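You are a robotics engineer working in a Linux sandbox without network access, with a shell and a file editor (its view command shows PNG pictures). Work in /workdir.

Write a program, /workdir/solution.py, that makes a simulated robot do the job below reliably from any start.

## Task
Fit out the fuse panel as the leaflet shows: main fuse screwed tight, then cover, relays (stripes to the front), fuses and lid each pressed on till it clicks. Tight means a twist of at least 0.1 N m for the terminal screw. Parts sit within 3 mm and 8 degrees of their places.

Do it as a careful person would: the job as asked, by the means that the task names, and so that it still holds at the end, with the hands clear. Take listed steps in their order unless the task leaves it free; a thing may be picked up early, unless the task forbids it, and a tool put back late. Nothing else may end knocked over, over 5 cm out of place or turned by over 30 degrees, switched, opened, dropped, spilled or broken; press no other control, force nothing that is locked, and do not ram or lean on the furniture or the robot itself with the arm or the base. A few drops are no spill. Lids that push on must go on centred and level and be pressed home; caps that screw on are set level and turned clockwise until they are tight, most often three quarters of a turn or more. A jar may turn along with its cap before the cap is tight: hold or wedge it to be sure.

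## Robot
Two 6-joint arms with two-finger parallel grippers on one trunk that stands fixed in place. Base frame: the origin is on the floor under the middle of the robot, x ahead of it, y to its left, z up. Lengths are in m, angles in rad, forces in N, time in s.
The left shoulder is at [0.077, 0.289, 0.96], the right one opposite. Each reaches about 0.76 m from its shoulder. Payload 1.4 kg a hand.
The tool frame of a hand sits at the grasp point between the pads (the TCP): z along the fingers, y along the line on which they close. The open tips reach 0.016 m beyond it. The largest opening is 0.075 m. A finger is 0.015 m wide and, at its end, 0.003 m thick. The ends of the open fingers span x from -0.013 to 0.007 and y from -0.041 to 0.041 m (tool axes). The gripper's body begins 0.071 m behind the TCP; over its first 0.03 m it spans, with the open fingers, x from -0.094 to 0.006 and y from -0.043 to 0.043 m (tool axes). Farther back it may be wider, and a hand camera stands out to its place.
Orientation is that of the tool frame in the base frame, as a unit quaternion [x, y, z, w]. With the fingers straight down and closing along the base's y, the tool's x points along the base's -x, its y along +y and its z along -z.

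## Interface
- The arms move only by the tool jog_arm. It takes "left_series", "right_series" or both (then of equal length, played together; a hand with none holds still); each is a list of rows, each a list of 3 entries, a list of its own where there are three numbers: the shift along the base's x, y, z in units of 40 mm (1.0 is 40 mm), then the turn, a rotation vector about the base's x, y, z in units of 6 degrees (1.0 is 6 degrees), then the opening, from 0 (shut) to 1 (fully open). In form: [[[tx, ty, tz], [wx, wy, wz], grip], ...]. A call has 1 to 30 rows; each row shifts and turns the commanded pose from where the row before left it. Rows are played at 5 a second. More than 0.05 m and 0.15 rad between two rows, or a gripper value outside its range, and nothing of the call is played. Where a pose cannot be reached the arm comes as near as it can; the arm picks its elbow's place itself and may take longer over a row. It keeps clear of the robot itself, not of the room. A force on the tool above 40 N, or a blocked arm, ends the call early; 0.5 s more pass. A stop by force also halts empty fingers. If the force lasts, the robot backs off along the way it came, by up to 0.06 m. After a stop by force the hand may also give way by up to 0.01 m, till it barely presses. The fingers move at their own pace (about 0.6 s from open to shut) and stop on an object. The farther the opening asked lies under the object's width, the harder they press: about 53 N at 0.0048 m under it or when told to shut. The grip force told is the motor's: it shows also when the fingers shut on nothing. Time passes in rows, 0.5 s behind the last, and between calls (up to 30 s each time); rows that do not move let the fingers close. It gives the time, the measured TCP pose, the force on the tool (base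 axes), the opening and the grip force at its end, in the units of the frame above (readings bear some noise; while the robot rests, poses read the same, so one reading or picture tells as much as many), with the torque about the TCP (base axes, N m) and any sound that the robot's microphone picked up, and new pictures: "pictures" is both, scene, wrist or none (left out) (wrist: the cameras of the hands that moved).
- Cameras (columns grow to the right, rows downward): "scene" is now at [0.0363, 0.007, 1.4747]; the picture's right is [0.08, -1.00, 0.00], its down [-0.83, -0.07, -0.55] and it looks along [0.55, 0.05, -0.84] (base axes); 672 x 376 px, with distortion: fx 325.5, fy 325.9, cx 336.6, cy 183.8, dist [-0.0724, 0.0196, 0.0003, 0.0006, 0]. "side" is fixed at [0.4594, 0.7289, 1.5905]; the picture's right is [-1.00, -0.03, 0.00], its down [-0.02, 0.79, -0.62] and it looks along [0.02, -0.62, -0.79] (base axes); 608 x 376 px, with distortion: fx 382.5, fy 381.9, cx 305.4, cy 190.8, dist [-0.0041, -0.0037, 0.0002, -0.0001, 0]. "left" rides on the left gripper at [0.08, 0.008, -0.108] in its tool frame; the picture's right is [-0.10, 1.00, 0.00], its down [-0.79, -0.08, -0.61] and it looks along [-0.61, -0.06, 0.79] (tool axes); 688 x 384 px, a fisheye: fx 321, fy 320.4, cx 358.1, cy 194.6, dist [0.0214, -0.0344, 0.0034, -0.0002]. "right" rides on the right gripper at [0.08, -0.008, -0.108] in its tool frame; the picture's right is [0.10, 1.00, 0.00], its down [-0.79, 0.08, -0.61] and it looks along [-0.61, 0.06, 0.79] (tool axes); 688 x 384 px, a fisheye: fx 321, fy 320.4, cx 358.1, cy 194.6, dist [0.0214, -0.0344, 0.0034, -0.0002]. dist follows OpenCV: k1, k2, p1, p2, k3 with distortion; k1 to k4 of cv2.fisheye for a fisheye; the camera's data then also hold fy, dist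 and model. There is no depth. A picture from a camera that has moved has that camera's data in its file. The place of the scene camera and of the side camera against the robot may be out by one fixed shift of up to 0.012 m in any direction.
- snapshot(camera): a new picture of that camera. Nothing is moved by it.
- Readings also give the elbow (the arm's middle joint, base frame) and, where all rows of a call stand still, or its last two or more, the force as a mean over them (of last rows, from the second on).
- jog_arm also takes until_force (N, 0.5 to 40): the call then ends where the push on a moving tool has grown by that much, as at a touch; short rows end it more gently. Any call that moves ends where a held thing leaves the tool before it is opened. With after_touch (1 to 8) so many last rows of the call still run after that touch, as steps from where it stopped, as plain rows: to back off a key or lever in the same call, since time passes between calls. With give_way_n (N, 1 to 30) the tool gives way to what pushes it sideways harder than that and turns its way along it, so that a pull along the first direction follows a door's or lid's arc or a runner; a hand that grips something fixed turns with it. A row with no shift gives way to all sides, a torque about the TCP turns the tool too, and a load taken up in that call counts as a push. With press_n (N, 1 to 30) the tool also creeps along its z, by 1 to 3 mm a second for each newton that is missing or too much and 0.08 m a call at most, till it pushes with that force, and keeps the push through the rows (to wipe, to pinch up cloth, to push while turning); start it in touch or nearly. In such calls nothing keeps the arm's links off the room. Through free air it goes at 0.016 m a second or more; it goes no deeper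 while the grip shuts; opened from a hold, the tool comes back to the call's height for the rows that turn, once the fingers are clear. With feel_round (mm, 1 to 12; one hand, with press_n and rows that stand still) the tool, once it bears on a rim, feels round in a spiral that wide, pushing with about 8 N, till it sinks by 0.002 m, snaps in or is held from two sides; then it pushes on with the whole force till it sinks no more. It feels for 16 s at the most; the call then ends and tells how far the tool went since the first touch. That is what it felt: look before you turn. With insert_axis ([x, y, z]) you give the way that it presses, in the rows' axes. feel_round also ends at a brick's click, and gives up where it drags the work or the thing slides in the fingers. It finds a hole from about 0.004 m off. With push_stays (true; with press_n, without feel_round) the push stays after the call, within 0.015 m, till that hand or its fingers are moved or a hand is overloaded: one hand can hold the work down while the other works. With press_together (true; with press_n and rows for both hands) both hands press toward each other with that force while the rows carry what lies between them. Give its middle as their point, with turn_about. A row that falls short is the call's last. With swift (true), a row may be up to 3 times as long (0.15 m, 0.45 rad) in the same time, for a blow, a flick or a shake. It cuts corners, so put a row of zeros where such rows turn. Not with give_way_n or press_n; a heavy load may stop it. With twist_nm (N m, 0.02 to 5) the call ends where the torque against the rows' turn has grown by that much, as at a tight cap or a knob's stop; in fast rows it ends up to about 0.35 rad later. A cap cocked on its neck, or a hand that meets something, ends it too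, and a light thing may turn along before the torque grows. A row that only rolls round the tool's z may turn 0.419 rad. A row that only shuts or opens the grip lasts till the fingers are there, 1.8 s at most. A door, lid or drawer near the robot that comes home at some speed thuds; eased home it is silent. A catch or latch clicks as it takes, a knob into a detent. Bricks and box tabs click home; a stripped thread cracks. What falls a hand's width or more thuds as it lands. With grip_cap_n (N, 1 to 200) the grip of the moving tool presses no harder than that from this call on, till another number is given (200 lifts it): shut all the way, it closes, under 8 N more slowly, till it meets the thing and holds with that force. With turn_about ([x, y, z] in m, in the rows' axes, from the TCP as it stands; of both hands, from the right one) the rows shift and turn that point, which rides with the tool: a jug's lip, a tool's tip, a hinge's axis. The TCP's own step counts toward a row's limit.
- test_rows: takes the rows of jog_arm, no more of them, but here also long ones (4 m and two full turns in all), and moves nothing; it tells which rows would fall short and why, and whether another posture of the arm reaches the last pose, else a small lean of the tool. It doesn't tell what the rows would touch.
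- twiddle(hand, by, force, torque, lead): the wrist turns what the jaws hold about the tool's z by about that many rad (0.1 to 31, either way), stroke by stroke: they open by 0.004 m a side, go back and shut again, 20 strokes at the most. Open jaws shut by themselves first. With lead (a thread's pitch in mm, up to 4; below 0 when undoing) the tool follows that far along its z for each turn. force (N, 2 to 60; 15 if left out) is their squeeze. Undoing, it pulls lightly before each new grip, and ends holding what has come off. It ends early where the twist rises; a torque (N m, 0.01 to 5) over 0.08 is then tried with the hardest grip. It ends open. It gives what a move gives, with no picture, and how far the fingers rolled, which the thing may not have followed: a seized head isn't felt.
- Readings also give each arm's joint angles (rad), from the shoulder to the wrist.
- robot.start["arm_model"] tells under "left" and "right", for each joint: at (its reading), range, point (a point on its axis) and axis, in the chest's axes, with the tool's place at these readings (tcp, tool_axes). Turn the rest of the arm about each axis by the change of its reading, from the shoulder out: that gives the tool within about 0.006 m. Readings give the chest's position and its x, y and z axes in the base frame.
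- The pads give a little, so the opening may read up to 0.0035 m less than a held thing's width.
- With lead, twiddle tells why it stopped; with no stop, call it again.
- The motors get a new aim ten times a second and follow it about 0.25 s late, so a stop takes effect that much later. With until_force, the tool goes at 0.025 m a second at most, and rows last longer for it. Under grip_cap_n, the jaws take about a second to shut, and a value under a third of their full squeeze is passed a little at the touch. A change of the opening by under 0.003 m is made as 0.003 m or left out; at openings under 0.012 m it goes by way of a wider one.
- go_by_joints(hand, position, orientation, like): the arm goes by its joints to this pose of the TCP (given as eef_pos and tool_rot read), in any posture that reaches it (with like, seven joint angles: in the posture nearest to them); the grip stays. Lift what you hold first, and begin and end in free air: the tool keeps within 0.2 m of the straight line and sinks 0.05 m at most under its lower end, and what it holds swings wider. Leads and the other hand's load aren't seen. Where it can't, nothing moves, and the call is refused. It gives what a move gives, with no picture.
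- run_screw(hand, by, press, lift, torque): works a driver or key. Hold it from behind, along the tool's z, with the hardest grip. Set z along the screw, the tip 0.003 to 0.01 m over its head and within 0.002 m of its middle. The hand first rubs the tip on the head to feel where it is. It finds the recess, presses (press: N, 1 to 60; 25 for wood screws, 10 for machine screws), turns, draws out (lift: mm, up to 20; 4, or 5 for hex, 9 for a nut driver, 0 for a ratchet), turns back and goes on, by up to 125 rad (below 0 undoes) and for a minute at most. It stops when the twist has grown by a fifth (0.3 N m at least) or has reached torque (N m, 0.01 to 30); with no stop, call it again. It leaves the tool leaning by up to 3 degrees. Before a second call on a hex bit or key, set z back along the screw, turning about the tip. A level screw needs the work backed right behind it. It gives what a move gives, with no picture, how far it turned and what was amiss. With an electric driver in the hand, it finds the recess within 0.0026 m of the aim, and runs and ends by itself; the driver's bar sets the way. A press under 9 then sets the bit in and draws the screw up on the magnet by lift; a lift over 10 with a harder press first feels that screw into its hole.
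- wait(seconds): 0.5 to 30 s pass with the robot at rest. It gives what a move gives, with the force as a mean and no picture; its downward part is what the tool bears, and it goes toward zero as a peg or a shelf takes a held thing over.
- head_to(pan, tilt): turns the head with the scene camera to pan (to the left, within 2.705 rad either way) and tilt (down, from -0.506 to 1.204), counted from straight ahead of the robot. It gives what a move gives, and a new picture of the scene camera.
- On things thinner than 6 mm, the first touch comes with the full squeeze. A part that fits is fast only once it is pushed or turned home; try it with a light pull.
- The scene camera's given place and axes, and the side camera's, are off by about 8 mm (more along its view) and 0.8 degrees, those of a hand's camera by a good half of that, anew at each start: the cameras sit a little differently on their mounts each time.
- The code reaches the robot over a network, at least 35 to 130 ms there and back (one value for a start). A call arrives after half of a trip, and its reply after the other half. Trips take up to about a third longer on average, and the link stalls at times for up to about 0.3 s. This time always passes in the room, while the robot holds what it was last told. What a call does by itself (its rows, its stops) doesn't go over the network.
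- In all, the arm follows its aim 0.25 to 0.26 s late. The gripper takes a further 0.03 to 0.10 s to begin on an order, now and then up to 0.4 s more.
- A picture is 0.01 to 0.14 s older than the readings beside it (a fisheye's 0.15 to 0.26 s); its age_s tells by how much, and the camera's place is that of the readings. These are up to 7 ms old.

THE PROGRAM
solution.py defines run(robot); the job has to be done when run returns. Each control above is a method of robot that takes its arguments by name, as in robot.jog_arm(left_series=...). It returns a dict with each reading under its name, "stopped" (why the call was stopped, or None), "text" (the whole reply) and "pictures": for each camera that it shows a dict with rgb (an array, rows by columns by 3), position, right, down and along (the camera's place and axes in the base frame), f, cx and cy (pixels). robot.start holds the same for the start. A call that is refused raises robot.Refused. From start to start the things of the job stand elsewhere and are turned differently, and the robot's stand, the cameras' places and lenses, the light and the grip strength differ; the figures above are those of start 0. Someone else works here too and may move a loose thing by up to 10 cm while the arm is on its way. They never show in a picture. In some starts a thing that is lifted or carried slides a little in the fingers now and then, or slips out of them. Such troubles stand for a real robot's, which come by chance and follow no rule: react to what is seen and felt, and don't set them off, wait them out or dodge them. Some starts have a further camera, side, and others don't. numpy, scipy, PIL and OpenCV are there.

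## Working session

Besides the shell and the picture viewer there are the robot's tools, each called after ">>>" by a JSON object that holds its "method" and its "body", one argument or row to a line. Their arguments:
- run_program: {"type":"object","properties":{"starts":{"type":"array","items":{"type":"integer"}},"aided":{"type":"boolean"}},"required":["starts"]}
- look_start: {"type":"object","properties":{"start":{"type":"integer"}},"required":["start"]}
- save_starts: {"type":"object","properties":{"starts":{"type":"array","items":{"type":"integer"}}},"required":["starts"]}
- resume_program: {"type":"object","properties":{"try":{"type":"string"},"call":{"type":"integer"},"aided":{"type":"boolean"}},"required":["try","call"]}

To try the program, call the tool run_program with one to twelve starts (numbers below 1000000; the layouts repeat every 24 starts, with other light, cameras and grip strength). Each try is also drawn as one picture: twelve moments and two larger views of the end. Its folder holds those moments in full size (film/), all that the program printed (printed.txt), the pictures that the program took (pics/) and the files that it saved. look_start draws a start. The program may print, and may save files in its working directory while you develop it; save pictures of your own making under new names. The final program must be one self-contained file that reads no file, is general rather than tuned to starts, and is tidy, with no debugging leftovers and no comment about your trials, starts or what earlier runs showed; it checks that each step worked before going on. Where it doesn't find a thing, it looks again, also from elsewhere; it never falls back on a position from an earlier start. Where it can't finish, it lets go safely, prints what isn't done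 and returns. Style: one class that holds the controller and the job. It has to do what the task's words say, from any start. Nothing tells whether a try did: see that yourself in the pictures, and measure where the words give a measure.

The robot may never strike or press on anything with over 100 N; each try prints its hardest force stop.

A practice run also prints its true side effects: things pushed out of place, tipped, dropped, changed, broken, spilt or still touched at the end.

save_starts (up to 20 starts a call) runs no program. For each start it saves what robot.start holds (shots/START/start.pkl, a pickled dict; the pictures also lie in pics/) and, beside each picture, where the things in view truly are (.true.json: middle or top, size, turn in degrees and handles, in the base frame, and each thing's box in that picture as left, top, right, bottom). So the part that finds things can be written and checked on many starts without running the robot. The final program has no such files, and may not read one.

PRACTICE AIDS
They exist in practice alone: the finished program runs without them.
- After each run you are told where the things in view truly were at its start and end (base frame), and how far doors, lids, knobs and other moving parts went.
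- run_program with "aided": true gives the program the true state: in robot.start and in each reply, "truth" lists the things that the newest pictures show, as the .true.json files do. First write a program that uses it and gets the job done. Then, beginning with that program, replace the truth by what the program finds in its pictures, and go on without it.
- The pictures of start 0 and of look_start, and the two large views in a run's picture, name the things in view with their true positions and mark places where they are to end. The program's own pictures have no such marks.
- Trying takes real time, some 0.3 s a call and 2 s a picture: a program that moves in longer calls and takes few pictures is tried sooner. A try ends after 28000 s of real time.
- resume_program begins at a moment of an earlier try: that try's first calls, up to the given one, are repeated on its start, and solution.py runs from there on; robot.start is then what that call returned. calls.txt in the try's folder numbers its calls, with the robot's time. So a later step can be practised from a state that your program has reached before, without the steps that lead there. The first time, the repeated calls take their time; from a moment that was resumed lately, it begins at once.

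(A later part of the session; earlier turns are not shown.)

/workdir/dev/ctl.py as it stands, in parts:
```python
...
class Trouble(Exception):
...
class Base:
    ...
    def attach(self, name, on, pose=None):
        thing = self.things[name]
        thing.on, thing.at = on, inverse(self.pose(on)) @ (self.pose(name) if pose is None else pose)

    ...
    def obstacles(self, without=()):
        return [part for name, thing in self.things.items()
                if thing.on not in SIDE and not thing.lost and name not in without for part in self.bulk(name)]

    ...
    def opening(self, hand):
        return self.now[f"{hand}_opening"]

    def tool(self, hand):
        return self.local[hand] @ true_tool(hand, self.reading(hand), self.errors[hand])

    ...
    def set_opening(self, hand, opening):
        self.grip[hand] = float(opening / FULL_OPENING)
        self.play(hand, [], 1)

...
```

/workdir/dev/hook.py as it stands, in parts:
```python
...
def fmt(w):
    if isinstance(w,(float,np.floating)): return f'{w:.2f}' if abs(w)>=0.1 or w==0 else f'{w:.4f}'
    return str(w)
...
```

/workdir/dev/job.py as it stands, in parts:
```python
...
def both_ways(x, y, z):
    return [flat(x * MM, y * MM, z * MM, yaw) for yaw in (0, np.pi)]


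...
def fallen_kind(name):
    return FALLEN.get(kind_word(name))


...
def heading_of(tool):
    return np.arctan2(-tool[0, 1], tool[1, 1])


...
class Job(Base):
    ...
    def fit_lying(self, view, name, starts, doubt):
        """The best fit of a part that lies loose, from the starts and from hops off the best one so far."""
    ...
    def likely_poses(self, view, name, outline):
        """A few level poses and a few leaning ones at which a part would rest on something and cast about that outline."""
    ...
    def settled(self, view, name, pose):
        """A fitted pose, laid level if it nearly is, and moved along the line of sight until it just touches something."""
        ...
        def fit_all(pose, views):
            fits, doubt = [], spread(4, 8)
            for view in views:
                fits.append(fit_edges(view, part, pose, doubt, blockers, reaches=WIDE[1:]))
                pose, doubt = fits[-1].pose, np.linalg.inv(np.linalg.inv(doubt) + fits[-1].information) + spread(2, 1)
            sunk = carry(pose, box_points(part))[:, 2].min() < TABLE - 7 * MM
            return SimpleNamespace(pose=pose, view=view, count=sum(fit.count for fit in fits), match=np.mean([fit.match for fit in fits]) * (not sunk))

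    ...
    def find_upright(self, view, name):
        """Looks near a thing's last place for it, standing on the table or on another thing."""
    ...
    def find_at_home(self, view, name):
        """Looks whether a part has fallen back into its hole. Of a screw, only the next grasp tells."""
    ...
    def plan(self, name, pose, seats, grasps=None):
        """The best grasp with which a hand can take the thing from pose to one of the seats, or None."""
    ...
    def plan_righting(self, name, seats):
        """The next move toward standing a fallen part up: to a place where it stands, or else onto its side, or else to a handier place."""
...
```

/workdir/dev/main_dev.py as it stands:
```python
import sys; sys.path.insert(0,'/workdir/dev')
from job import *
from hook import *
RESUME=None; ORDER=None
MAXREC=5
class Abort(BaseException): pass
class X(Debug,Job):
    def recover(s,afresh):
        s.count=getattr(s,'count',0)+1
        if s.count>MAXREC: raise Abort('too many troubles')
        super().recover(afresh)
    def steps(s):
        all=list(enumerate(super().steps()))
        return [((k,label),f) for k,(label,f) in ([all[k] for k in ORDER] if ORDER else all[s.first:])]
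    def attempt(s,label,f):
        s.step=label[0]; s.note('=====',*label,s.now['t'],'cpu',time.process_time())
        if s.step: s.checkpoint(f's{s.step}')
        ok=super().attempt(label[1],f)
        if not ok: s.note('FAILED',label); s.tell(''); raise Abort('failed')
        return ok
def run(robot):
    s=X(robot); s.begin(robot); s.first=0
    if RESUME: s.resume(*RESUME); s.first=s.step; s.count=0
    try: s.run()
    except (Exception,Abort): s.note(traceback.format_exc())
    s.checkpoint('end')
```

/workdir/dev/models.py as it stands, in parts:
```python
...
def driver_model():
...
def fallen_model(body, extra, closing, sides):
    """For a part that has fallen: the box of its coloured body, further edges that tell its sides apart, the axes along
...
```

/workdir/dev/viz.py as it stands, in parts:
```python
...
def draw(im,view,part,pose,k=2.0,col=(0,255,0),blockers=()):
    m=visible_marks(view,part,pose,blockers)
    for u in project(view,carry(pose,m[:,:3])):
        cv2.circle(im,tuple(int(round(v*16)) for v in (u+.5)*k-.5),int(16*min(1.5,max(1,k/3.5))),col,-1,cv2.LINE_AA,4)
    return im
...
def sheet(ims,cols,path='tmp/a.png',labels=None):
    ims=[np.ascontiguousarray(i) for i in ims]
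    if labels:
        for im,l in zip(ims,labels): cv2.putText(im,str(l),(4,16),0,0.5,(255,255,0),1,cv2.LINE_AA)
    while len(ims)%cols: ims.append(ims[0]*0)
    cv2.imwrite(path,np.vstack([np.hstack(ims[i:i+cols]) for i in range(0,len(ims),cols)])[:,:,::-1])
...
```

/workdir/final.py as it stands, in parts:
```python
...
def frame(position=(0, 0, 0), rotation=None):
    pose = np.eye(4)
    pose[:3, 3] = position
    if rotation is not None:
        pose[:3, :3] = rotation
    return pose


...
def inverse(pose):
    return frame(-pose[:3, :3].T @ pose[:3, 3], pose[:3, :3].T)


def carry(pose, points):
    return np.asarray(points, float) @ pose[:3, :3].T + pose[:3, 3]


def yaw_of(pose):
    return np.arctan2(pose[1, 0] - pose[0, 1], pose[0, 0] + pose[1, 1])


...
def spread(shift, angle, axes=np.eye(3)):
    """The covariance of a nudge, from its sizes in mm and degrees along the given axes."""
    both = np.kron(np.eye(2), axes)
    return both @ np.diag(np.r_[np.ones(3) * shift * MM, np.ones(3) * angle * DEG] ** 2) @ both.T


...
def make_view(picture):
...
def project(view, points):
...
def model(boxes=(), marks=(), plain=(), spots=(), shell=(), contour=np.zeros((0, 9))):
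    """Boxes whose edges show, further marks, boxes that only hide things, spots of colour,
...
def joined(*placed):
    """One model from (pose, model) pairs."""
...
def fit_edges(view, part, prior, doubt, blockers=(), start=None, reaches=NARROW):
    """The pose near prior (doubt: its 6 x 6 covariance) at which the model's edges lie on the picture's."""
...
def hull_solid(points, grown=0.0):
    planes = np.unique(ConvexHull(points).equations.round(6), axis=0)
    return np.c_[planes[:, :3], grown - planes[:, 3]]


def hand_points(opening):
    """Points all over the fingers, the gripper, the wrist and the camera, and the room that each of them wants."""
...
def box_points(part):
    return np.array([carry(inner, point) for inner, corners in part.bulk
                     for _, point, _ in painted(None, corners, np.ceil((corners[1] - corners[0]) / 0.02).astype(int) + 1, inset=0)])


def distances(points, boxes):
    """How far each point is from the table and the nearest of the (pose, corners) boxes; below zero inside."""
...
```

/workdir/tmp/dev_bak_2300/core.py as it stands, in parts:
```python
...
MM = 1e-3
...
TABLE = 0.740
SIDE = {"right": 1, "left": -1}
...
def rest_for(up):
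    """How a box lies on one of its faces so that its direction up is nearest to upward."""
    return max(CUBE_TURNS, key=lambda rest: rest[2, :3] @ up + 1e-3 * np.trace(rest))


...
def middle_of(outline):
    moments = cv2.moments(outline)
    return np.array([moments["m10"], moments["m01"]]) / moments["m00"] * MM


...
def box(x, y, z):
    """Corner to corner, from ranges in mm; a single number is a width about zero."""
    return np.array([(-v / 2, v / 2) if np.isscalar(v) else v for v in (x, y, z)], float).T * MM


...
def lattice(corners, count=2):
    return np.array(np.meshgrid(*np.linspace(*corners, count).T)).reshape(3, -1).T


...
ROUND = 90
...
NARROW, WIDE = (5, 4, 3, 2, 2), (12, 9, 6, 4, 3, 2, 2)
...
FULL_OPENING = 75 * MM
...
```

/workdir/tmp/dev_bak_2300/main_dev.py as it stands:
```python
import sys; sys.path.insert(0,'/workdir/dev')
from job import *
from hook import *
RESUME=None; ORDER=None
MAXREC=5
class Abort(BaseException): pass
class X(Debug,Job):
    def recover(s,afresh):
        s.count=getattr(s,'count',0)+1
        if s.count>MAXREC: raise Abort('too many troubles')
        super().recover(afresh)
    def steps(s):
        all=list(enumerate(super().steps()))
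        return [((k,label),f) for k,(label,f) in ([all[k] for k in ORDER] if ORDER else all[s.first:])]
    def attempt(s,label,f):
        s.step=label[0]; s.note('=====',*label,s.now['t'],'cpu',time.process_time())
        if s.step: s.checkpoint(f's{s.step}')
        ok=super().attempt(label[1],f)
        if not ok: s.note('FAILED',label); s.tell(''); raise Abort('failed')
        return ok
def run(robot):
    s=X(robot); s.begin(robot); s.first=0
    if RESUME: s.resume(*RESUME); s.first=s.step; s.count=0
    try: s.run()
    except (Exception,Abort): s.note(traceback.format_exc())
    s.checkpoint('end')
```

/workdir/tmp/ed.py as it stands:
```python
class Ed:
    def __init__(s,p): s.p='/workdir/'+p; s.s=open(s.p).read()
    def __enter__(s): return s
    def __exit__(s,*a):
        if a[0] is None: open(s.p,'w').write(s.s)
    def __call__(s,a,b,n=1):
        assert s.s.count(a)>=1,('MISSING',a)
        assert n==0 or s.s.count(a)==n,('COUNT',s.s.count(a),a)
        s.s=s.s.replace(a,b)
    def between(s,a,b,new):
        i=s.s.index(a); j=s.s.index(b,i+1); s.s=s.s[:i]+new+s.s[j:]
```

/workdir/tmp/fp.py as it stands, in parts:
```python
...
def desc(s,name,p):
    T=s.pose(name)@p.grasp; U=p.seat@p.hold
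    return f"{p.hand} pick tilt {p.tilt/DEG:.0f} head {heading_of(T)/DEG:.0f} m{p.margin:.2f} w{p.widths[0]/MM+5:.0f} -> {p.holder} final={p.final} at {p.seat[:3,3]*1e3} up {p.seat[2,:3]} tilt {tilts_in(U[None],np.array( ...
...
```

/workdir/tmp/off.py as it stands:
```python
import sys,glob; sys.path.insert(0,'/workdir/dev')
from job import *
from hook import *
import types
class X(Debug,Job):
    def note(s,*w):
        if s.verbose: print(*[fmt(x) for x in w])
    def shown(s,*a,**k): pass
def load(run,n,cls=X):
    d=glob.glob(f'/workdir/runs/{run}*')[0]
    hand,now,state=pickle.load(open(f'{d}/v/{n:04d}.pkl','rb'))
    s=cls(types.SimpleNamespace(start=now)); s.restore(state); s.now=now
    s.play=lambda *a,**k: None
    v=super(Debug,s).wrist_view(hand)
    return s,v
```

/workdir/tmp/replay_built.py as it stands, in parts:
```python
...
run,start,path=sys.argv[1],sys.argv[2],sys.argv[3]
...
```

```bash
cd /workdir && cat > tmp/e1.py <<'EOF'
import sys; sys.path.insert(0,'/workdir/tmp')
from ed import Ed
with Ed('dev/job.py') as e:
    # level poses preferred, unstable ones doubted
    e('''        body, eye, foot = fallen_kind(name).body, view.pose[:3, 3], np.r_[middle_of(outline), TABLE]
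''','''        shape, eye, foot = fallen_kind(name), view.pose[:3, 3], np.r_[middle_of(outline), TABLE]
''')
    e('''                points = (lattice(body, 3) - body.mean(0)) @ rotation.T
''','''                points = (shape.skin - shape.middle) @ rotation.T
''')
    e('''rotation) @ frame(-body.mean(0))''','''rotation) @ frame(-shape.middle)''')
    e('''            yield from (poses[score] for score in sorted(poses, reverse=True)[:3] if score > 0.45)''',
      '''            yield from ((poses[score], rotations is level) for score in sorted(poses, reverse=True)[:3] if score > 0.45)''')
    e('''        middle = frame(fallen_kind(name).body.mean(0))
''','''        middle = frame(fallen_kind(name).middle)
''')
    e('''    def find_fallen(self''','''    def rests(self, name, pose):
        """Whether a part at pose has its middle over what it touches."""
        shape = fallen_kind(name)
        points = carry(pose, np.vstack([lattice(shape.body, 6), box_points(self.things[name].model)]))
        touching = np.float32(points[distances(points, self.obstacles([name])) < 2.5 * MM, :2] / MM)
        return len(touching) > 0 and cv2.pointPolygonTest(cv2.convexHull(touching), carry(pose, shape.middle)[:2] / MM, True) > -3

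    def find_fallen(self''')
    e.between('''        def fit_all(pose, views):''','''        fit = max(fits, key=merit, default=None)''','''        def fit_all(pose, level, views):
            fits, doubt, loosen = [], spread(4, np.array([0.3, 0.3, 8]) if level else 8), spread(2, np.array([0.3, 0.3, 1]) if level else 1)
            for view in views:
                fits.append(fit_edges(view, part, pose, doubt, blockers, reaches=WIDE[1:]))
                pose, doubt = fits[-1].pose, np.linalg.inv(np.linalg.inv(doubt) + fits[-1].information) + loosen
            sunk = carry(pose, box_points(part))[:, 2].min() < TABLE - 7 * MM
            count = sum(fit.count for fit in fits) * (1 if self.rests(name, self.settled(view, name, pose)) else 0.6)
            return SimpleNamespace(pose=pose, level=level, view=view, count=count, match=np.mean([fit.match for fit in fits]) * (not sunk))

        fits = []
        for k, view in enumerate(views):
            outline = self.outline(view, name, point)
            for pose, level in self.likely_poses(view, name, outline) if outline is not None else ():
                fits += [fit_all(pose @ twin, level, views[k:] + views[:k]) for twin in shape.twins[::max(len(shape.twins) // 8, 1)]]
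        fits = [fit_all(fit.pose @ twin, fit.level, views) for level in (True, False)
                for fit in sorted((fit for fit in fits if fit.level == level), key=merit)[-2:] for twin in shape.twins]
''')
    e('''[(float(round(f.match, 2)), f.count,''','''[(float(round(f.match, 2)), int(f.count), f.level,''')
    e('''carry(thing.at, shape.body.mean(0))[:2]''','''carry(thing.at, shape.middle)[:2]''')
    e('''shape.body.mean(0) if shape else np.zeros(3))''','''shape.middle if shape else np.zeros(3))''')
    e('''            fit = self.fit_lying(view, name, [thing.at], np.array([3, 2]))''','''            fit = self.fit_lying(view, name, [thing.at], np.array([3, 1]))''')
    # home first
    e('''        holder, seat = thing.home if thing.home[0] else thing.origin
        if not (holder''','''        holder, seat = thing.home if thing.home and thing.home[0] else thing.origin
        if not (holder''')
    e('''                if self.find_upright(view, name) if name == "lid" else not shape and self.find_at_home(view, name):
''','''                if self.find_upright(view, name) if name == "lid" else (thing.on or not shape) and self.find_at_home(view, name):
''')
    e('''            self.set_opening(hand, plan.opening)
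            raise Trouble(f"the fingers did not shut on the {name}")''','''            self.set_opening(hand, plan.opening)
            thing.lost, thing.home = bool(fallen_kind(name)), (thing.on, thing.at)
            raise Trouble(f"the fingers did not shut on the {name}")''')
    e('''(name == "driver" and (self.opening(hand) > 32 * MM) != (abs(at[1, 0]) > 0.7)))''','''(name == "driver" and not thing.fallen and (self.opening(hand) > 32 * MM) != (abs(at[1, 0]) > 0.7)))''')
    e('''                if off[2] < size.entry - 1.4 * MM:
                    return self.pose(root) @ seat''','''                if off[2] < size.entry - (2.4 if self.things[name].fallen else 1.4) * MM:
                    return self.pose(root) @ seat''')
    e('''(entry / 2 if thing.name == "driver" else max''','''(entry / 2 if thing.name == "driver" or thing.fallen else max''')
with Ed('dev/models.py') as e:
    e('''def fallen_model(body, extra, closing, sides):''','''def fallen_model(body, extra, closing, sides, skin=None):''')
    e('''which the fingers can shut on it, and the axes that point up where a quarter turn in the fingers can right it."""''',
      '''which the fingers can shut on it, the axes that point up where a quarter turn in the fingers can right it,
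    and points all over the body where it is not a box."""''')
    e('''for pitch in range(-45, 45, 5) for past''','''for pitch in np.arange(-45, 45, 2.5) for past''')
    e('''        body=body, extra=extra, grasps=[np.array(column) for column in zip(*grasps)],
''','''        body=body, middle=body.mean(0), skin=lattice(body, 3) if skin is None else skin, extra=extra,
        grasps=[np.array(column) for column in zip(*grasps)],
''')
    e('''model(), (0, 1), (0, 1)),
}''','''model(), (0, 1), (0, 1), driver_model().contour[:35 * ROUND:37, :3]),
}''')
with Ed('dev/ctl.py') as e:
    e('''        self.scenes[1:] = [make_view(self.now["pictures"]["scene"])]
''','''        self.scenes[1:] = [make_view(self.now["pictures"]["scene"])]
        self.scenes[-1].blockers = [hull_solid(carry(self.tool(hand), hand_points(FULL_OPENING)[0]), 0.02) for hand in SIDE]
''')
EOF
python tmp/e1.py && cat > tmp/ff2.py <<'EOF'
from off import *
import time
CASES=[('066_start51','fuse 03',(69,70,71)),('066_start51','fuse 03',(80,81,82)),('066_start51','fuse 03',(93,94,95)),('066_start51','fuse 03',(56,57,58)),('066_start28','driver',(88,89,90)),('066_start28','driver',(80,81,82)),('066_start73','driver',(22,23,24)),('066_start73','driver',(29,30,31)),
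('066_start28','fuse 01',(56,57,58)),('066_start28','fuse 01',(66,67,68)),('066_start73','fuse 00',(74,75,76)),('066_start73','fuse 11',(98,99,100)),('066_start32','fuse 13',(57,58,59)),('066_start32','main fuse',(25,26,27)),('066_start32','relay 11',(102,103,104))]
if __name__=='__main__':
  ims=[];labs=[]
  for run,name,ns in [CASES[int(k)] for k in sys.argv[1:]] or CASES:
    views=[]
    for n in ns:
        s,v=load(run,n); views.append(v)
    # the point looked at: where the camera's axis meets the table, averaged
    import pickle as pk
    P=[]
    for v in views:
        T=v.pose@inverse(s.mount[v.hand]); P.append((v.pose[:3,3][:2],np.array([np.cos(heading_of(T)),np.sin(heading_of(T))])))
    A=sum(np.eye(2)-np.outer(d,d) for _,d in P); b=sum((np.eye(2)-np.outer(d,d))@p for p,d in P); p=np.r_[np.linalg.solve(A,b),TABLE]
    s.note=lambda *w: print(*[fmt(x) for x in w]) if w[0]=='fallen' else None
    t0=time.time(); ok=s.find_fallen(views,name,p); t=s.things[name]
    print(run,name,ns,ok,t.fallen,t.found,'p',p*1e3,'mid',carry(t.at,fallen_kind(name).middle)*1e3,'up',t.at[2,:3],f'{time.time()-t0:.1f}s\n')
    part=joined((np.eye(4),t.model),(np.eye(4),fallen_kind(name).extra))
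    for v in views[::2]:
        c=carry(t.at,fallen_kind(name).middle) if ok else p
        k=1.6 if name=='driver' else 2.5
        im=up(v,k,1.2)
        if ok: draw(im,v,part,t.at,k)
        u=(project(v,c)*k).astype(int); h=120
        im=cv2.copyMakeBorder(im,h,h,h,h,0)[max(u[1],0):max(u[1],0)+2*h,max(u[0],0):max(u[0],0)+2*h][::-1,::-1]
        ims.append(im); labs.append(f'{name} {ns[0]}')
  sheet(ims,6,'a.png',labs)
EOF
cd tmp && python ff2.py 2>&1 | cut -c1-330
```

```text
fallen fuse 03 [(0.74, 302, True, [-0.0, -1.0, 0.0]), (0.73, 301, True, [0.0, 1.0, 0.0]), (0.73, 301, True, [0.0, 1.0, 0.0]), (0.73, 301, True, [-0.0, -1.0, 0.0]), (0.63, 270, False, [0.15, 0.98, -0.09]), (0.62, 267, False, [-0.14, -0.98, -0.1])]
066_start51 fuse 03 (69, 70, 71) True True True p [392.65 -90.29 740.00] mid [389.85 -81.76 744.35] up [ 0.00 -1.00  0.00] 27.7s

fallen fuse 03 [(0.74, 306, True, [0.0, 1.0, 0.0]), (0.74, 305, True, [-0.0, -1.0, 0.0]), (0.74, 305, True, [0.0, 1.0, 0.0]), (0.73, 299, True, [-0.0, -1.0, 0.0]), (0.62, 281, False, [0.05, 0.97, -0.23]), (0.62, 281, False, [-0.05, -0.97, -0.23])]
066_start51 fuse 03 (80, 81, 82) True True True p [395.43 -87.28 740.00] mid [389.93 -81.19 744.35] up [0.00 1.00 0.00] 24.2s

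fallen fuse 03 [(0.6, 247, True, [-0.0, 1.0, 0.0]), (0.6, 247, True, [-0.0, 1.0, 0.0]), (0.6, 247, True, [0.0, -1.0, 0.0]), (0.59, 246, True, [0.0, -1.0, 0.0]), (0.47, 216, False, [-0.01, 0.96, 0.28]), (0.47, 214, False, [-0.0, 0.96, 0.28])]
066_start51 fuse 03 (93, 94, 95) True True True p [369.81  33.44 740.00] mid [366.99  23.54 744.35] up [ 0.00 -1.00  0.00] 23.8s

fallen fuse 03 [(0.67, 281, False, [-0.05, -1.0, 0.03]), (0.66, 277, False, [0.05, 1.0, 0.03]), (0.66, 275, False, [-0.05, -1.0, 0.03]), (0.66, 271, False, [0.05, 1.0, 0.03]), (0.63, 278, True, [0.0, 1.0, 0.0]), (0.63, 278, True, [0.0, 1.0, 0.0])]
066_start51 fuse 03 (56, 57, 58) True True True p [537.90  90.97 740.00] mid [526.24 102.34 774.35] up [ 0.00 -1.00  0.00] 24.0s

fallen driver [(0.56, 295, True, [-1.0, 0.0, 0.01]), (0.55, 292, True, [-1.0, 0.0, 0.01]), (0.55, 290, True, [1.0, -0.0, 0.01]), (0.54, 290, True, [1.0, -0.0, 0.01]), (0.49, 259, False, [1.0, -0.05, -0.03]), (0.48, 256, False, [-1.0, 0.04, -0.03])]
066_start28 driver (88, 89, 90) True True True p [ 488.29 -363.82  740.00] mid [ 479.90 -362.86  756.00] up [-1.00  0.00  0.00] 68.4s

fallen driver [(0.65, 242, True, [-1.0, -0.0, 0.0]), (0.64, 239, True, [1.0, 0.0, 0.0]), (0.64, 239, True, [-1.0, -0.0, 0.0]), (0.63, 237, True, [1.0, 0.0, 0.0]), (0.23, 114, True, [1.0, 0.0, -0.0]), (0.23, 114, True, [-1.0, -0.0, -0.0])]
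066_start28 driver (80, 81, 82) True True False p [ 499.12 -278.97  740.00] mid [ 479.93 -362.11  756.00] up [-1.00  0.00  0.00] 51.9s

fallen driver [(0.57, 304, True, [1.0, 0.0, 0.03]), (0.57, 302, True, [1.0, 0.0, 0.03]), (0.56, 299, True, [-1.0, -0.0, 0.02]), (0.56, 298, True, [-1.0, -0.0, 0.02]), (0.53, 289, False, [0.97, 0.25, -0.01]), (0.53, 174, False, [-0.97, -0.25, -0.01])]
066_start73 driver (22, 23, 24) True True True p [ 643.51 -198.32  740.00] mid [ 643.97 -175.05  756.00] up [1.00 0.00 0.00] 55.9s

fallen driver [(0.55, 303, True, [0.0, -1.0, 0.02]), (0.55, 302, True, [0.0, -1.0, 0.01]), (0.55, 301, True, [-0.0, 1.0, 0.01]), (0.54, 299, True, [-0.0, 1.0, 0.02]), (0.67, 216, False, [0.99, 0.1, 0.11]), (0.67, 215, False, [0.99, 0.11, 0.11])]
066_start73 driver (29, 30, 31) True True True p [ 653.31 -177.38  740.00] mid [ 647.11 -175.12  756.00] up [ 0.00 -1.00  0.00] 57.3s

fallen fuse 01 [(0.51, 111, False, [-0.53, -0.81, -0.24]), (0.5, 108, False, [0.53, 0.81, -0.24]), (0.45, 103, False, [0.6, 0.75, -0.28]), (0.45, 103, False, [-0.61, -0.75, -0.24]), (0.37, 93, False, [-0.6, 0.8, -0.01]), (0.37, 92, False, [0.6, -0.8, -0.02])]
066_start28 fuse 01 (56, 57, 58) True True True p [745.57 102.65 740.00] mid [724.42  94.24 753.70] up [-0.53 -0.81 -0.24] 15.5s

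fallen fuse 01 [(0.43, 195, False, [-0.49, -0.64, -0.59]), (0.42, 193, False, [0.49, 0.64, -0.59]), (0.55, 125, False, [-0.53, -0.85, 0.0]), (0.54, 123, False, [0.53, 0.85, -0.0]), (0.37, 96, False, [0.29, -0.96, 0.04]), (0.37, 96, False, [-0.3, 0.95, 0.04])]
066_start28 fuse 01 (66, 67, 68) False True False p [725.47 111.15 740.00] mid [723.31 101.98 753.13] up [ 0.39  0.85 -0.37] 15.9s

fallen fuse 00 [(0.76, 365, False, [-0.02, 0.01, -1.0]), (0.76, 362, True, [0.01, -0.0, -1.0]), (0.75, 363, False, [0.02, -0.01, -1.0]), (0.75, 363, False, [0.02, -0.01, -1.0]), (0.75, 362, False, [-0.02, 0.01, -1.0]), (0.75, 360, True, [-0.01, 0.0, -1.0])]
066_start73 fuse 00 (74, 75, 76) True True True p [652.14 209.67 740.00] mid [624.25 222.85 750.55] up [ 0.00  0.00 -1.00] 23.3s

fallen fuse 11 [(0.64, 299, False, [0.07, 0.99, 0.14]), (0.63, 297, False, [-0.07, -0.99, 0.15]), (0.63, 293, False, [-0.07, -0.99, 0.14]), (0.63, 293, False, [0.07, 0.99, 0.14]), (0.64, 283, True, [-0.0, -1.0, 0.01]), (0.64, 282, True, [0.0, 1.0, 0.01])]
066_start73 fuse 11 (98, 99, 100) True True True p [596.78 203.18 740.00] mid [593.62 194.82 746.17] up [0.07 0.99 0.14] 23.3s

fallen fuse 13 [(0.73, 232, True, [-0.0, 1.0, 0.0]), (0.72, 228, True, [-0.0, 1.0, 0.0]), (0.72, 220, True, [0.0, -1.0, 0.0]), (0.72, 218, True, [0.0, -1.0, 0.0]), (0.64, 156, False, [0.1, 0.99, -0.08]), (0.61, 161, False, [0.11, 0.99, -0.11])]
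066_start32 fuse 13 (57, 58, 59) True True True p [336.84 246.59 740.00] mid [333.00 235.41 770.62] up [0.00 1.00 0.00] 21.2s

fallen main fuse [(0.89, 446, False, [0.31, 0.03, -0.95]), (0.89, 445, False, [-0.31, -0.03, -0.95]), (0.88, 444, False, [0.31, 0.03, -0.95]), (0.88, 444, False, [-0.31, -0.03, -0.95]), (0.74, 423, False, [0.34, -0.11, 0.94]), (0.74, 422, False, [0.34, -0.11, 0.94])]
066_start32 main fuse (25, 26, 27) True True True p [ 469.91 -168.64  740.00] mid [ 467.14 -157.42  751.33] up [ 0.31  0.03 -0.95] 23.7s

fallen relay 11 [(0.75, 381, False, [1.0, -0.02, 0.01]), (0.74, 376, False, [1.0, -0.01, 0.01]), (0.74, 375, True, [1.0, -0.0, -0.0]), (0.73, 373, True, [1.0, -0.0, -0.0]), (0.72, 351, False, [-1.0, 0.01, 0.04]), (0.72, 348, False, [-1.0, 0.01, 0.04])]
066_start32 relay 11 (102, 103, 104) True True True p [390.34 165.72 740.00] mid [378.87 155.35 753.75] up [1.00 0.00 0.00] 49.4s
```

```bash
cd /workdir && cat > tmp/e2.py <<'EOF'
import sys; sys.path.insert(0,'/workdir/tmp')
from ed import Ed
with Ed('dev/job.py') as e:
    e('''(1 if self.rests(name, self.settled(view, name, pose)) else 0.6)''','''(1 + 0.15 * level if self.rests(name, self.settled(view, name, pose)) else 0.7)''')
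EOF
python tmp/e2.py; cat > tmp/fp2.py <<'EOF'
from fp import *
CASES=[('066_start73','fuse 00',76,(624.25,222.85,750.55),(0,0,-1)),('066_start51','fuse 03',71,None,None),('066_start28','relay 01',42,None,None),('066_start51','relay 00',122,None,None)]
for run,name,n,mid,up_ in [CASES[int(k)] for k in sys.argv[1:]]:
    views=[]
    for m in (n-2,n-1,n):
        s,v=load(run,m); views.append(v)
    P=[]
    for v in views:
        T=v.pose@inverse(s.mount[v.hand]); P.append((v.pose[:3,3][:2],np.array([np.cos(heading_of(T)),np.sin(heading_of(T))])))
    A=sum(np.eye(2)-np.outer(d,d) for _,d in P); b=sum((np.eye(2)-np.outer(d,d))@p for p,d in P); p=np.r_[np.linalg.solve(A,b),TABLE]
    s.verbose=False; f=f'cache_{run}_{n}.pkl'
    if not os.path.exists(f): s.find_fallen(views,name,p); pickle.dump(s.things[name].at,open(f,'wb'))
    t=s.things[name]; t.on,t.at,t.lost,t.fallen,t.found=None,pickle.load(open(f,'rb')),False,True,True
    seats=[s.pose('panel')@x for x in both_ways(24,81,0)] if name.startswith('fuse') else []
    print(name,s.pose(name)[:3,3]*1e3,s.pose(name)[2,:3],'yaw',yaw_of(s.pose(name)@inverse(rest_for(s.pose(name)[2,:3])))/DEG,'in panel',carry(inverse(s.pose('panel')),s.pose(name)[:3,3])*1e3)
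    for k in range(5):
        t0=time.time(); p=s.plan_righting(name,seats)
        if not p: print('   NONE',f'{time.time()-t0:.0f}s'); break
        print('  ',desc(s,name,p),f'{time.time()-t0:.0f}s',flush=True)
        s.attach(name,p.holder,p.seat)
        if p.seat[2,2]>0.99: break
EOF
cd tmp; (timeout 500 python fp2.py 0 2 > o1.txt 2>&1 &  timeout 500 python fp2.py 1 3 > o2.txt 2>&1; wait); cat o1.txt o2.txt
```

```text
fuse 00 [624.14 222.72 761.30] [ 0.00  0.00 -1.00] yaw 31.369184229610827 in panel [ -3.86 201.72  -8.70]
   left pick tilt 25 head 31 m0.46 w8 -> None final=False at [588.00 221.00 761.30] up [ 0.00  0.00 -1.00] tilt 25 head -69 cost 0.91 28s
   left pick tilt 52 head 21 m0.95 w28 -> None final=False at [486.14  97.01 744.35] up [0.00 1.00 0.00] tilt -38 head -115 cost 2.01 8s
   left pick tilt -30 head 65 m0.38 w28 -> fuse rack final=False at [549.13 372.56 766.00] up [0.00 0.00 1.00] tilt 60 head 71 cost 1.71 1s
relay 01 [702.51  31.88 753.75] [0.00 1.00 0.00] yaw 61.50080903751006 in panel [143.51 -16.12 -16.25]
   NONE 1s
fuse 03 [393.28 -71.57 744.35] [ 0.00 -1.00  0.00] yaw 161.4027649173931 in panel [-117.72  -74.57  -25.65]
   right pick tilt 15 head 71 m0.78 w28 -> None final=False at [375.33  62.19 744.35] up [ 0.00 -1.00  0.00] tilt 15 head -11 cost 1.09 18s
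   right pick tilt -32 head 169 m0.20 w28 -> fuse rack final=False at [425.43 260.92 766.00] up [0.00 0.00 1.00] tilt 58 head 77 cost 2.26 1s
relay 00 [651.84 -85.54 753.75] [-1.00  0.00  0.00] yaw 26.265430956670517 in panel [140.84 -88.54 -16.25]
   NONE 2s
```

View /workdir/tmp/a.png

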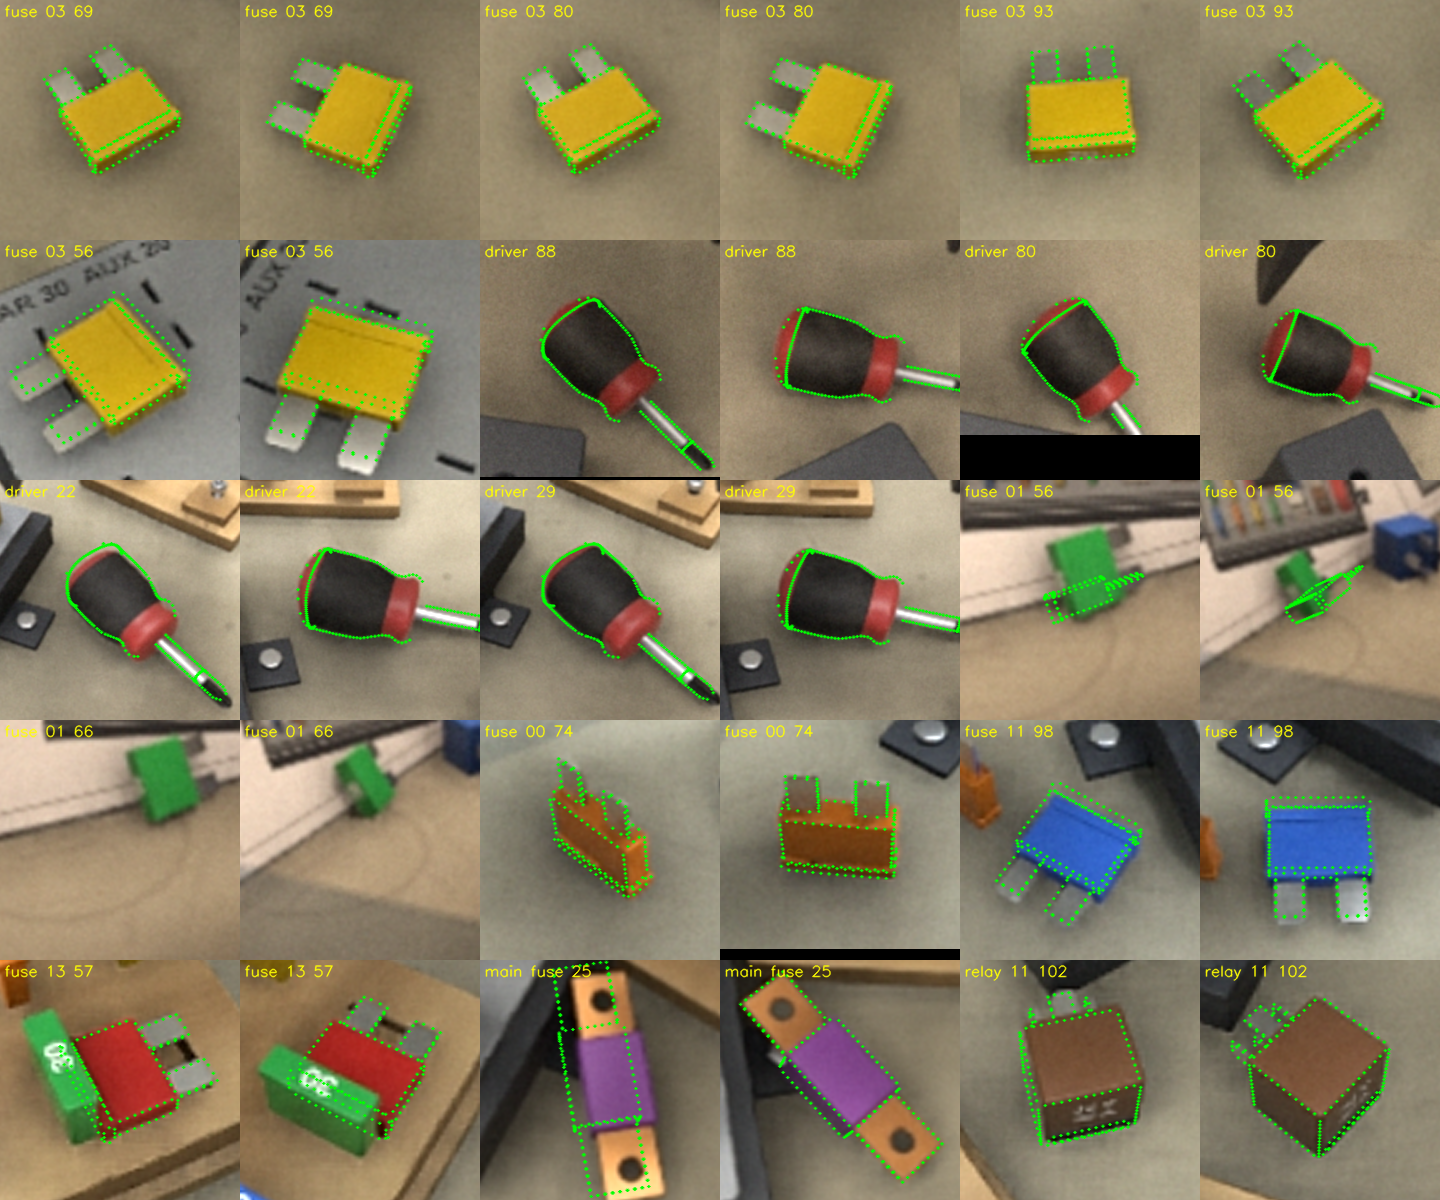

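```bash
cd /workdir && sed -i 's/^MAXREC=5/MAXREC=8/' dev/main_dev.py && cp dev/main_dev.py solution.py && python build.py final.py && cat tmp/dry.py | head -60
```

```text
Traceback (most recent call last):
  File "/workdir/build.py", line 27, in <module>
    ast.parse(text)
    ~~~~~~~~~^^^^^^
    return compile(source, filename, mode, flags,
                   _feature_version=feature_version, optimize=optimize)
  File "<unknown>", line 1286
    thing.on, thing.at, thing.askew = None, self.settled(fit.view, name, fit.pose), False
    ^^^^^
IndentationError: expected an indented block after 'for' statement on line 1285
```

```bash
cd /workdir && python - <<'EOF'
import sys; sys.path.insert(0,'/workdir/tmp')
from ed import Ed
with Ed('build.py') as e:
    e('''    return '\\n'.join(l for i''','''    for node in ast.walk(tree):
        if isinstance(node,(ast.For,ast.If)) and all(b.lineno in drop for b in node.body) and not node.orelse:
            drop|=set(range(node.lineno,node.end_lineno+1))
    return '\\n'.join(l for i''')
EOF
python build.py final.py && grep -n "self.note\|self.shown\|self.force\|truth\|self.height" final.py; python -m pyflakes final.py 2>&1 | head; cat tmp/dry.py; cat tmp/replay_built.py
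```

```text
2028 lines
1671:            if self.height(hand, place) > (entry / 2 if thing.name == "driver" or thing.fallen else max(entry / 2, entry - 3 * MM)):
1921:            height = self.height(hand, self.pose("panel") @ raised(post, HEAD + rise))
python3.13: No module named pyflakes
from off import *
import sys,time
L=pickle.load(open('layouts.pkl','rb'))
def mean_pose(T,word,z,dyaw=90,off=(0,0)):
    t=[t for t in T if word(t['name'])]
    return t
def setup(n):
    st=pickle.load(open(f'../shots/{n}/start.pkl','rb')); s=X(SimpleNamespace(start=st)); s.verbose=False
    s.errors={h:np.zeros(18) for h in SIDE}; s.learnt=set(SIDE)
    T=L[n]['truth']; at=L[n]['at']
    def one(name): return next((t for t in T if t['name']==name),None)
    fs=np.mean([t['centre'][:2] for t in T if t['name'].endswith(' fuse') and t['name']!='main fuse'],0)-at['fuse rack'][:2,3]
    rs=np.mean([t['centre'][:2] for t in T if t['name'].endswith('relay')],0)-at['relay rack'][:2,3]
    ms=np.array(one('main fuse')['centre'][:2])-at['tray'][:2,3]
    for k,a in at.items():
        o={'fuse rack':fs,'relay rack':rs,'lid':fs,'screwdriver':rs}.get(k,(fs+rs+ms)/3)
        s.things['stand' if k=='screwdriver' else k].at=flat(*o)@a
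    miss=[]
    for name,key in (('cover','terminal cover'),('lid','fuse panel lid'),('stand','stubby screwdriver'),('tray','main fuse')):
        t=one(key)
        if t: s.things[name].at=flat(*t['centre'][:2],TABLE,wrap((t['yaw']+90+(16.7 if name=='stand' else 0))*DEG,np.pi))
    if n==18: s.things['panel'].at=flat(0.51,0.02,PLATE); s.things['leaflet'].at=flat(0.73,0,TABLE); s.things['stand'].at=flat(0.45,-0.38,TABLE)
    if n==21: s.things['panel'].at=flat(0.465,-0.02,PLATE); s.things['leaflet'].at=flat(0.70,0,TABLE)
    if n in (15,21,23): s.things['lid'].at=flat(s.things['panel'].at[0,3]+0.09,s.things['panel'].at[1,3]+0.34,TABLE)
    if n in (14,15): s.things['leaflet'].at=flat(0.235)@s.things['panel'].at@flat(z=-0.03)
    for t in s.things.values(): t.found=True
    return s,miss
def topview(s,hands=(),k=0.55):
    im=np.full((int(700*k),int(1200*k),3),235,np.uint8)
    def px(P): P=np.atleast_2d(P); return np.round(np.c_[(0.6-P[:,1])*1000*k,(0.95-P[:,0])*1000*k]).astype(np.int32)
    for h in SIDE:
        for r in (0.5,0.6,0.7): cv2.circle(im,tuple(px(arm_base(h))[0].tolist()),int(r*1000*k),(200,200,200),1)
    for pose,c in s.obstacles():
        cv2.polylines(im,[cv2.convexHull(px(carry(pose,np.array(np.meshgrid(*c.T)).reshape(3,-1).T)))],True,(0,0,0),1)
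    for T,o,col in hands:
        for p in px(carry(T,hand_points(o)[0])): cv2.circle(im,tuple(p.tolist()),1,col,-1)
    return im
if __name__=='__main__':
  for n in map(int,sys.argv[1:]) if len(sys.argv)>1 else range(24):
    s,miss=setup(n); out=[]; t0=time.time()
    def fetch(name,seats):
        seats=[s.pose('panel')@x for x in seats]; p=s.plan(name,s.pose(name),seats); tag=''
        if not p:
            q=s.plan_stopover(name,seats)
            if q: s.attach(name,q.holder,q.seat); p=s.plan(name,s.pose(name),seats); tag=f'*[{q.tilt/DEG:.0f},{q.skew/DEG:.0f},m{q.margin:.2f},{q.seat[0,3]:.2f},{q.seat[1,3]:.2f}]'
        out.append(f'{name[0]}{tag}{p.hand[0].upper()}{p.tilt/DEG:.0f}'+(f'(m{mm:.2f})' if (mm:=min(p.margin,s.reachable(p.hand,p.seat@p.hold)))<0.16 else '') if p else f'!!{name}({len(list(s.grasps(name,s.pose(name))))})')
        s.attach(name,'panel',p.seat if p else seats[0]); s.things[name].fast=True
    s.click_in=fetch
    fetch("main fuse", [flat(0, -113 * MM, 14.3 * MM, yaw) for yaw in (0, np.pi)])
    for k,post in enumerate(POSTS): fetch(f'screw {k}',[raised(post, THREAD) @ flat(yaw=yaw * DEG) for yaw in range(0, 360, 15)])
    s.things['stand'].found=True
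    s.pick=lambda name,p: setattr(s.things['driver'],'lost',True) or out.append(f'D{p.hand[0].upper()}{p.tilt/DEG:.0f}:'+'/'.join(f'{np.ptp(s.stroke_room(p.hand,inverse(p.grasp),post))/DEG:.0f}' for post in POSTS))
    try: s.fetch_driver()
    except Trouble as e:
        if not s.things['driver'].lost: out.append('!!driver')
    for k,(label,f) in enumerate(s.steps()):
        if k>=7: f()
    print(n,' '.join(out),miss,f'{time.time()-t0:.0f}s',flush=True)
"""Feeds the built file with the recorded replies of a run, and compares the calls it makes."""
import sys, pickle, glob, json, importlib.util, numpy as np, time
from PIL import Image
run,start,path=sys.argv[1],sys.argv[2],sys.argv[3]
D=glob.glob(f'/workdir/runs/{run}*')[0]
R=[]
with open(D+'/replies.pkl','rb') as f:
    while True:
        try: R.append(pickle.load(f))
        except EOFError: break
spec=importlib.util.spec_from_file_location('built',path); B=importlib.util.module_from_spec(spec); spec.loader.exec_module(B)
scenes=sorted(glob.glob(D+'/pics/*_scene.png'))[1:]
def flatn(x):
    if isinstance(x,(list,tuple)): return [z for y in x for z in flatn(y)]
    return [x]
class Stop(BaseException): pass
class Robot:
    Refused=Exception
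    def __init__(s): s.start=pickle.load(open(f'/workdir/shots/{start}/start.pkl','rb')); s.i=0; s.worst=0
    def call(s,k,kw):
        n,k0,kw0,r=R[s.i]; s.i+=1
        if k!=k0 or kw.keys()!=kw0.keys(): print('DIFFERENT',n,k,k0,kw.keys(),kw0.keys()); raise Stop
        for key in kw:
            a,b=flatn(kw[key]),flatn(kw0[key])
            if len(a)!=len(b): print('LENGTH',n,key); raise Stop
            if not isinstance(a[0],str):
                d=np.abs(np.array(a,float)-np.array(b,float)).max()
                if d>s.worst*1.5+1e-4: print(n,key,'diff',d)
                s.worst=max(s.worst,d)
        r=dict(r); r['pictures']={}
        try: r['pictures']=pickle.load(open(f'{D}/v/{n:04d}.pkl','rb'))[1]['pictures']
        except FileNotFoundError: pass
        if k=='head_to':
            p=scenes.pop(0); r['pictures']={'scene':dict(json.load(open(p[:-3]+'json')),rgb=np.array(Image.open(p).convert('RGB')))}
        return r
    def jog_arm(s,**kw): return s.call('jog_arm',kw)
    def head_to(s,**kw): return s.call('head_to',kw)
sys.path.insert(0,'/workdir/dev')
r=Robot()
try: B.run(r)
except Stop: pass
print('calls',r.i,'of',len(R),'worst',r.worst,'cpu',time.process_time())
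```

```bash
cd /workdir/tmp && (timeout 400 python dry.py 0 9 15 21 > o1.txt 2>&1 & timeout 400 python dry.py 1 14 19 8 > o2.txt 2>&1; wait); cat o1.txt o2.txt
```

```text
Traceback (most recent call last):
  File "/workdir/tmp/dry.py", line 53, in <module>
    try: s.fetch_driver()
         ~~~~~~~~~~~~~~^^
  File "/workdir/dev/job.py", line 846, in fetch_driver
    self.stand_up("driver")
    ~~~~~~~~~~~~~^^^^^^^^^^
  File "/workdir/dev/job.py", line 706, in stand_up
    self.find_again(name)
    ~~~~~~~~~~~~~~~^^^^^^
  File "/workdir/dev/job.py", line 335, in find_again
    for view in self.look_round(np.r_[point[:2], TABLE + 0.02], 0.16 if name == "lid" else 0.125, 35):
                ~~~~~~~~~~~~~~~^^^^^^^^^^^^^^^^^^^^^^^^^^^^^^^^^^^^^^^^^^^^^^^^^^^^^^^^^^^^^^^^^^^^^^
  File "/workdir/dev/job.py", line 131, in look_round
    self.use(hand)
    ~~~~~~~~^^^^^^
  File "/workdir/dev/job.py", line 124, in use
    self.park("left" if hand == "right" else "right")
    ~~~~~~~~~^^^^^^^^^^^^^^^^^^^^^^^^^^^^^^^^^^^^^^^^
  File "/workdir/dev/ctl.py", line 175, in park
    self.travel(hand, goal)
    ~~~~~~~~~~~^^^^^^^^^^^^
  File "/workdir/dev/ctl.py", line 167, in travel
    if self.play(hand, path[1:], look=look):
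       ~~~~~~~~~^^^^^^^^^^^^^^^^^^^^^^^^^^^
  File "/workdir/dev/ctl.py", line 114, in play
    self.now = self.robot.jog_arm(**{f"{hand}_series": batch}, **options, **pictures)
               ^^^^^^^^^^^^^^^^^^
AttributeError: 'types.SimpleNamespace' object has no attribute 'jog_arm'
Traceback (most recent call last):
  File "/workdir/tmp/dry.py", line 53, in <module>
    try: s.fetch_driver()
         ~~~~~~~~~~~~~~^^
  File "/workdir/dev/job.py", line 846, in fetch_driver
    self.stand_up("driver")
    ~~~~~~~~~~~~~^^^^^^^^^^
  File "/workdir/dev/job.py", line 706, in stand_up
    self.find_again(name)
    ~~~~~~~~~~~~~~~^^^^^^
  File "/workdir/dev/job.py", line 335, in find_again
    for view in self.look_round(np.r_[point[:2], TABLE + 0.02], 0.16 if name == "lid" else 0.125, 35):
                ~~~~~~~~~~~~~~~^^^^^^^^^^^^^^^^^^^^^^^^^^^^^^^^^^^^^^^^^^^^^^^^^^^^^^^^^^^^^^^^^^^^^^
  File "/workdir/dev/job.py", line 137, in look_round
    self.travel(hand, pose, look=True)
    ~~~~~~~~~~~^^^^^^^^^^^^^^^^^^^^^^^
  File "/workdir/dev/ctl.py", line 167, in travel
    if self.play(hand, path[1:], look=look):
       ~~~~~~~~~^^^^^^^^^^^^^^^^^^^^^^^^^^^
  File "/workdir/dev/ctl.py", line 114, in play
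    self.now = self.robot.jog_arm(**{f"{hand}_series": batch}, **options, **pictures)
               ^^^^^^^^^^^^^^^^^^
AttributeError: 'types.SimpleNamespace' object has no attribute 'jog_arm'
```

```bash
cd /workdir/tmp && python - <<'EOF'
from ed import Ed
with Ed('tmp/dry.py') as e:
    e("setattr(s.things['driver'],'lost',True) or out.append(","out.append(")
    e("for post in POSTS))\n    try","for post in POSTS)) or 1/0\n    try")
    e("""    except Trouble as e:
        if not s.things['driver'].lost: out.append('!!driver')""","""    except ZeroDivisionError: pass
    except Trouble: out.append('!!driver')""")
EOF
(timeout 400 python dry.py 0 9 15 21 > o1.txt 2>&1 & timeout 400 python dry.py 1 14 19 8 > o2.txt 2>&1; wait); cat o1.txt o2.txt
```

```text
0 mR40 sR35 sR40 DR45:112/128 cR30 rL50 rR40 rR35 rR30 fL25 fL25 fL30 fL30 fL15 fL15 fL20 fL20 lL35 [] 14s
9 mR35 sR40 sR35 DR50:104/128 cR50 rL55 rL45 rL35 rR40 fL20 fL20 fL25 fL25 fL15 fL15 fL15 fL15 lL30 [] 17s
15 mR30 sR30 sR30 DR45:112/128 c*[59,-10,m0.47,0.59,-0.34]R30 rL61 rR40 rL35 rR30 fL25 fL25 fL30 fL30 fL15 fL15 fL20 fL20 lL40 [] 23s
21 mR15 sR15 sR15 DR30:128/128 cR10 rR15 rR15 rR15 rR5 fL15 fL15 fL15 fL20 fL15 fL15 fL15 fL15 lL20 [] 16s
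1 m*[60,45,m0.09,0.62,-0.05]R40 sR53 sR59 DR55:104/128 cR35 rR50 rR45 rR40 r*[20,0,m0.83,0.58,-0.30]R35 fL40 fL40 fL45 fL50 fL30 fL30 fL35 fL40 lL50 [] 39s
14 mR30 sR35 sR30 DR45:112/128 c*[58,-50,m0.08,0.54,-0.42]R30 rL53 rR40 rL30 rR30 fL25 fL25 fL30 fL30 fL15 fL15 fL20 fL20 lL30 [] 22s
19 m*[60,45,m0.37,0.62,0.01]R45 sR50 sR57 DR60:104/128 cR53 r*[15,0,m0.71,0.54,-0.12]L50 rR50 rR50 rR40 fL35 fL35 fL40 fL40 fL25 fL25 fL30 fL30 lL45 [] 53s
8 mR15 sR15 sR15 DR30:128/128 cR15 rR20 rR15 rR15 rR10 fL15 fL15 fL15 fL15 fL15 fL15 fL15 fL15 lL20 [] 20s
```

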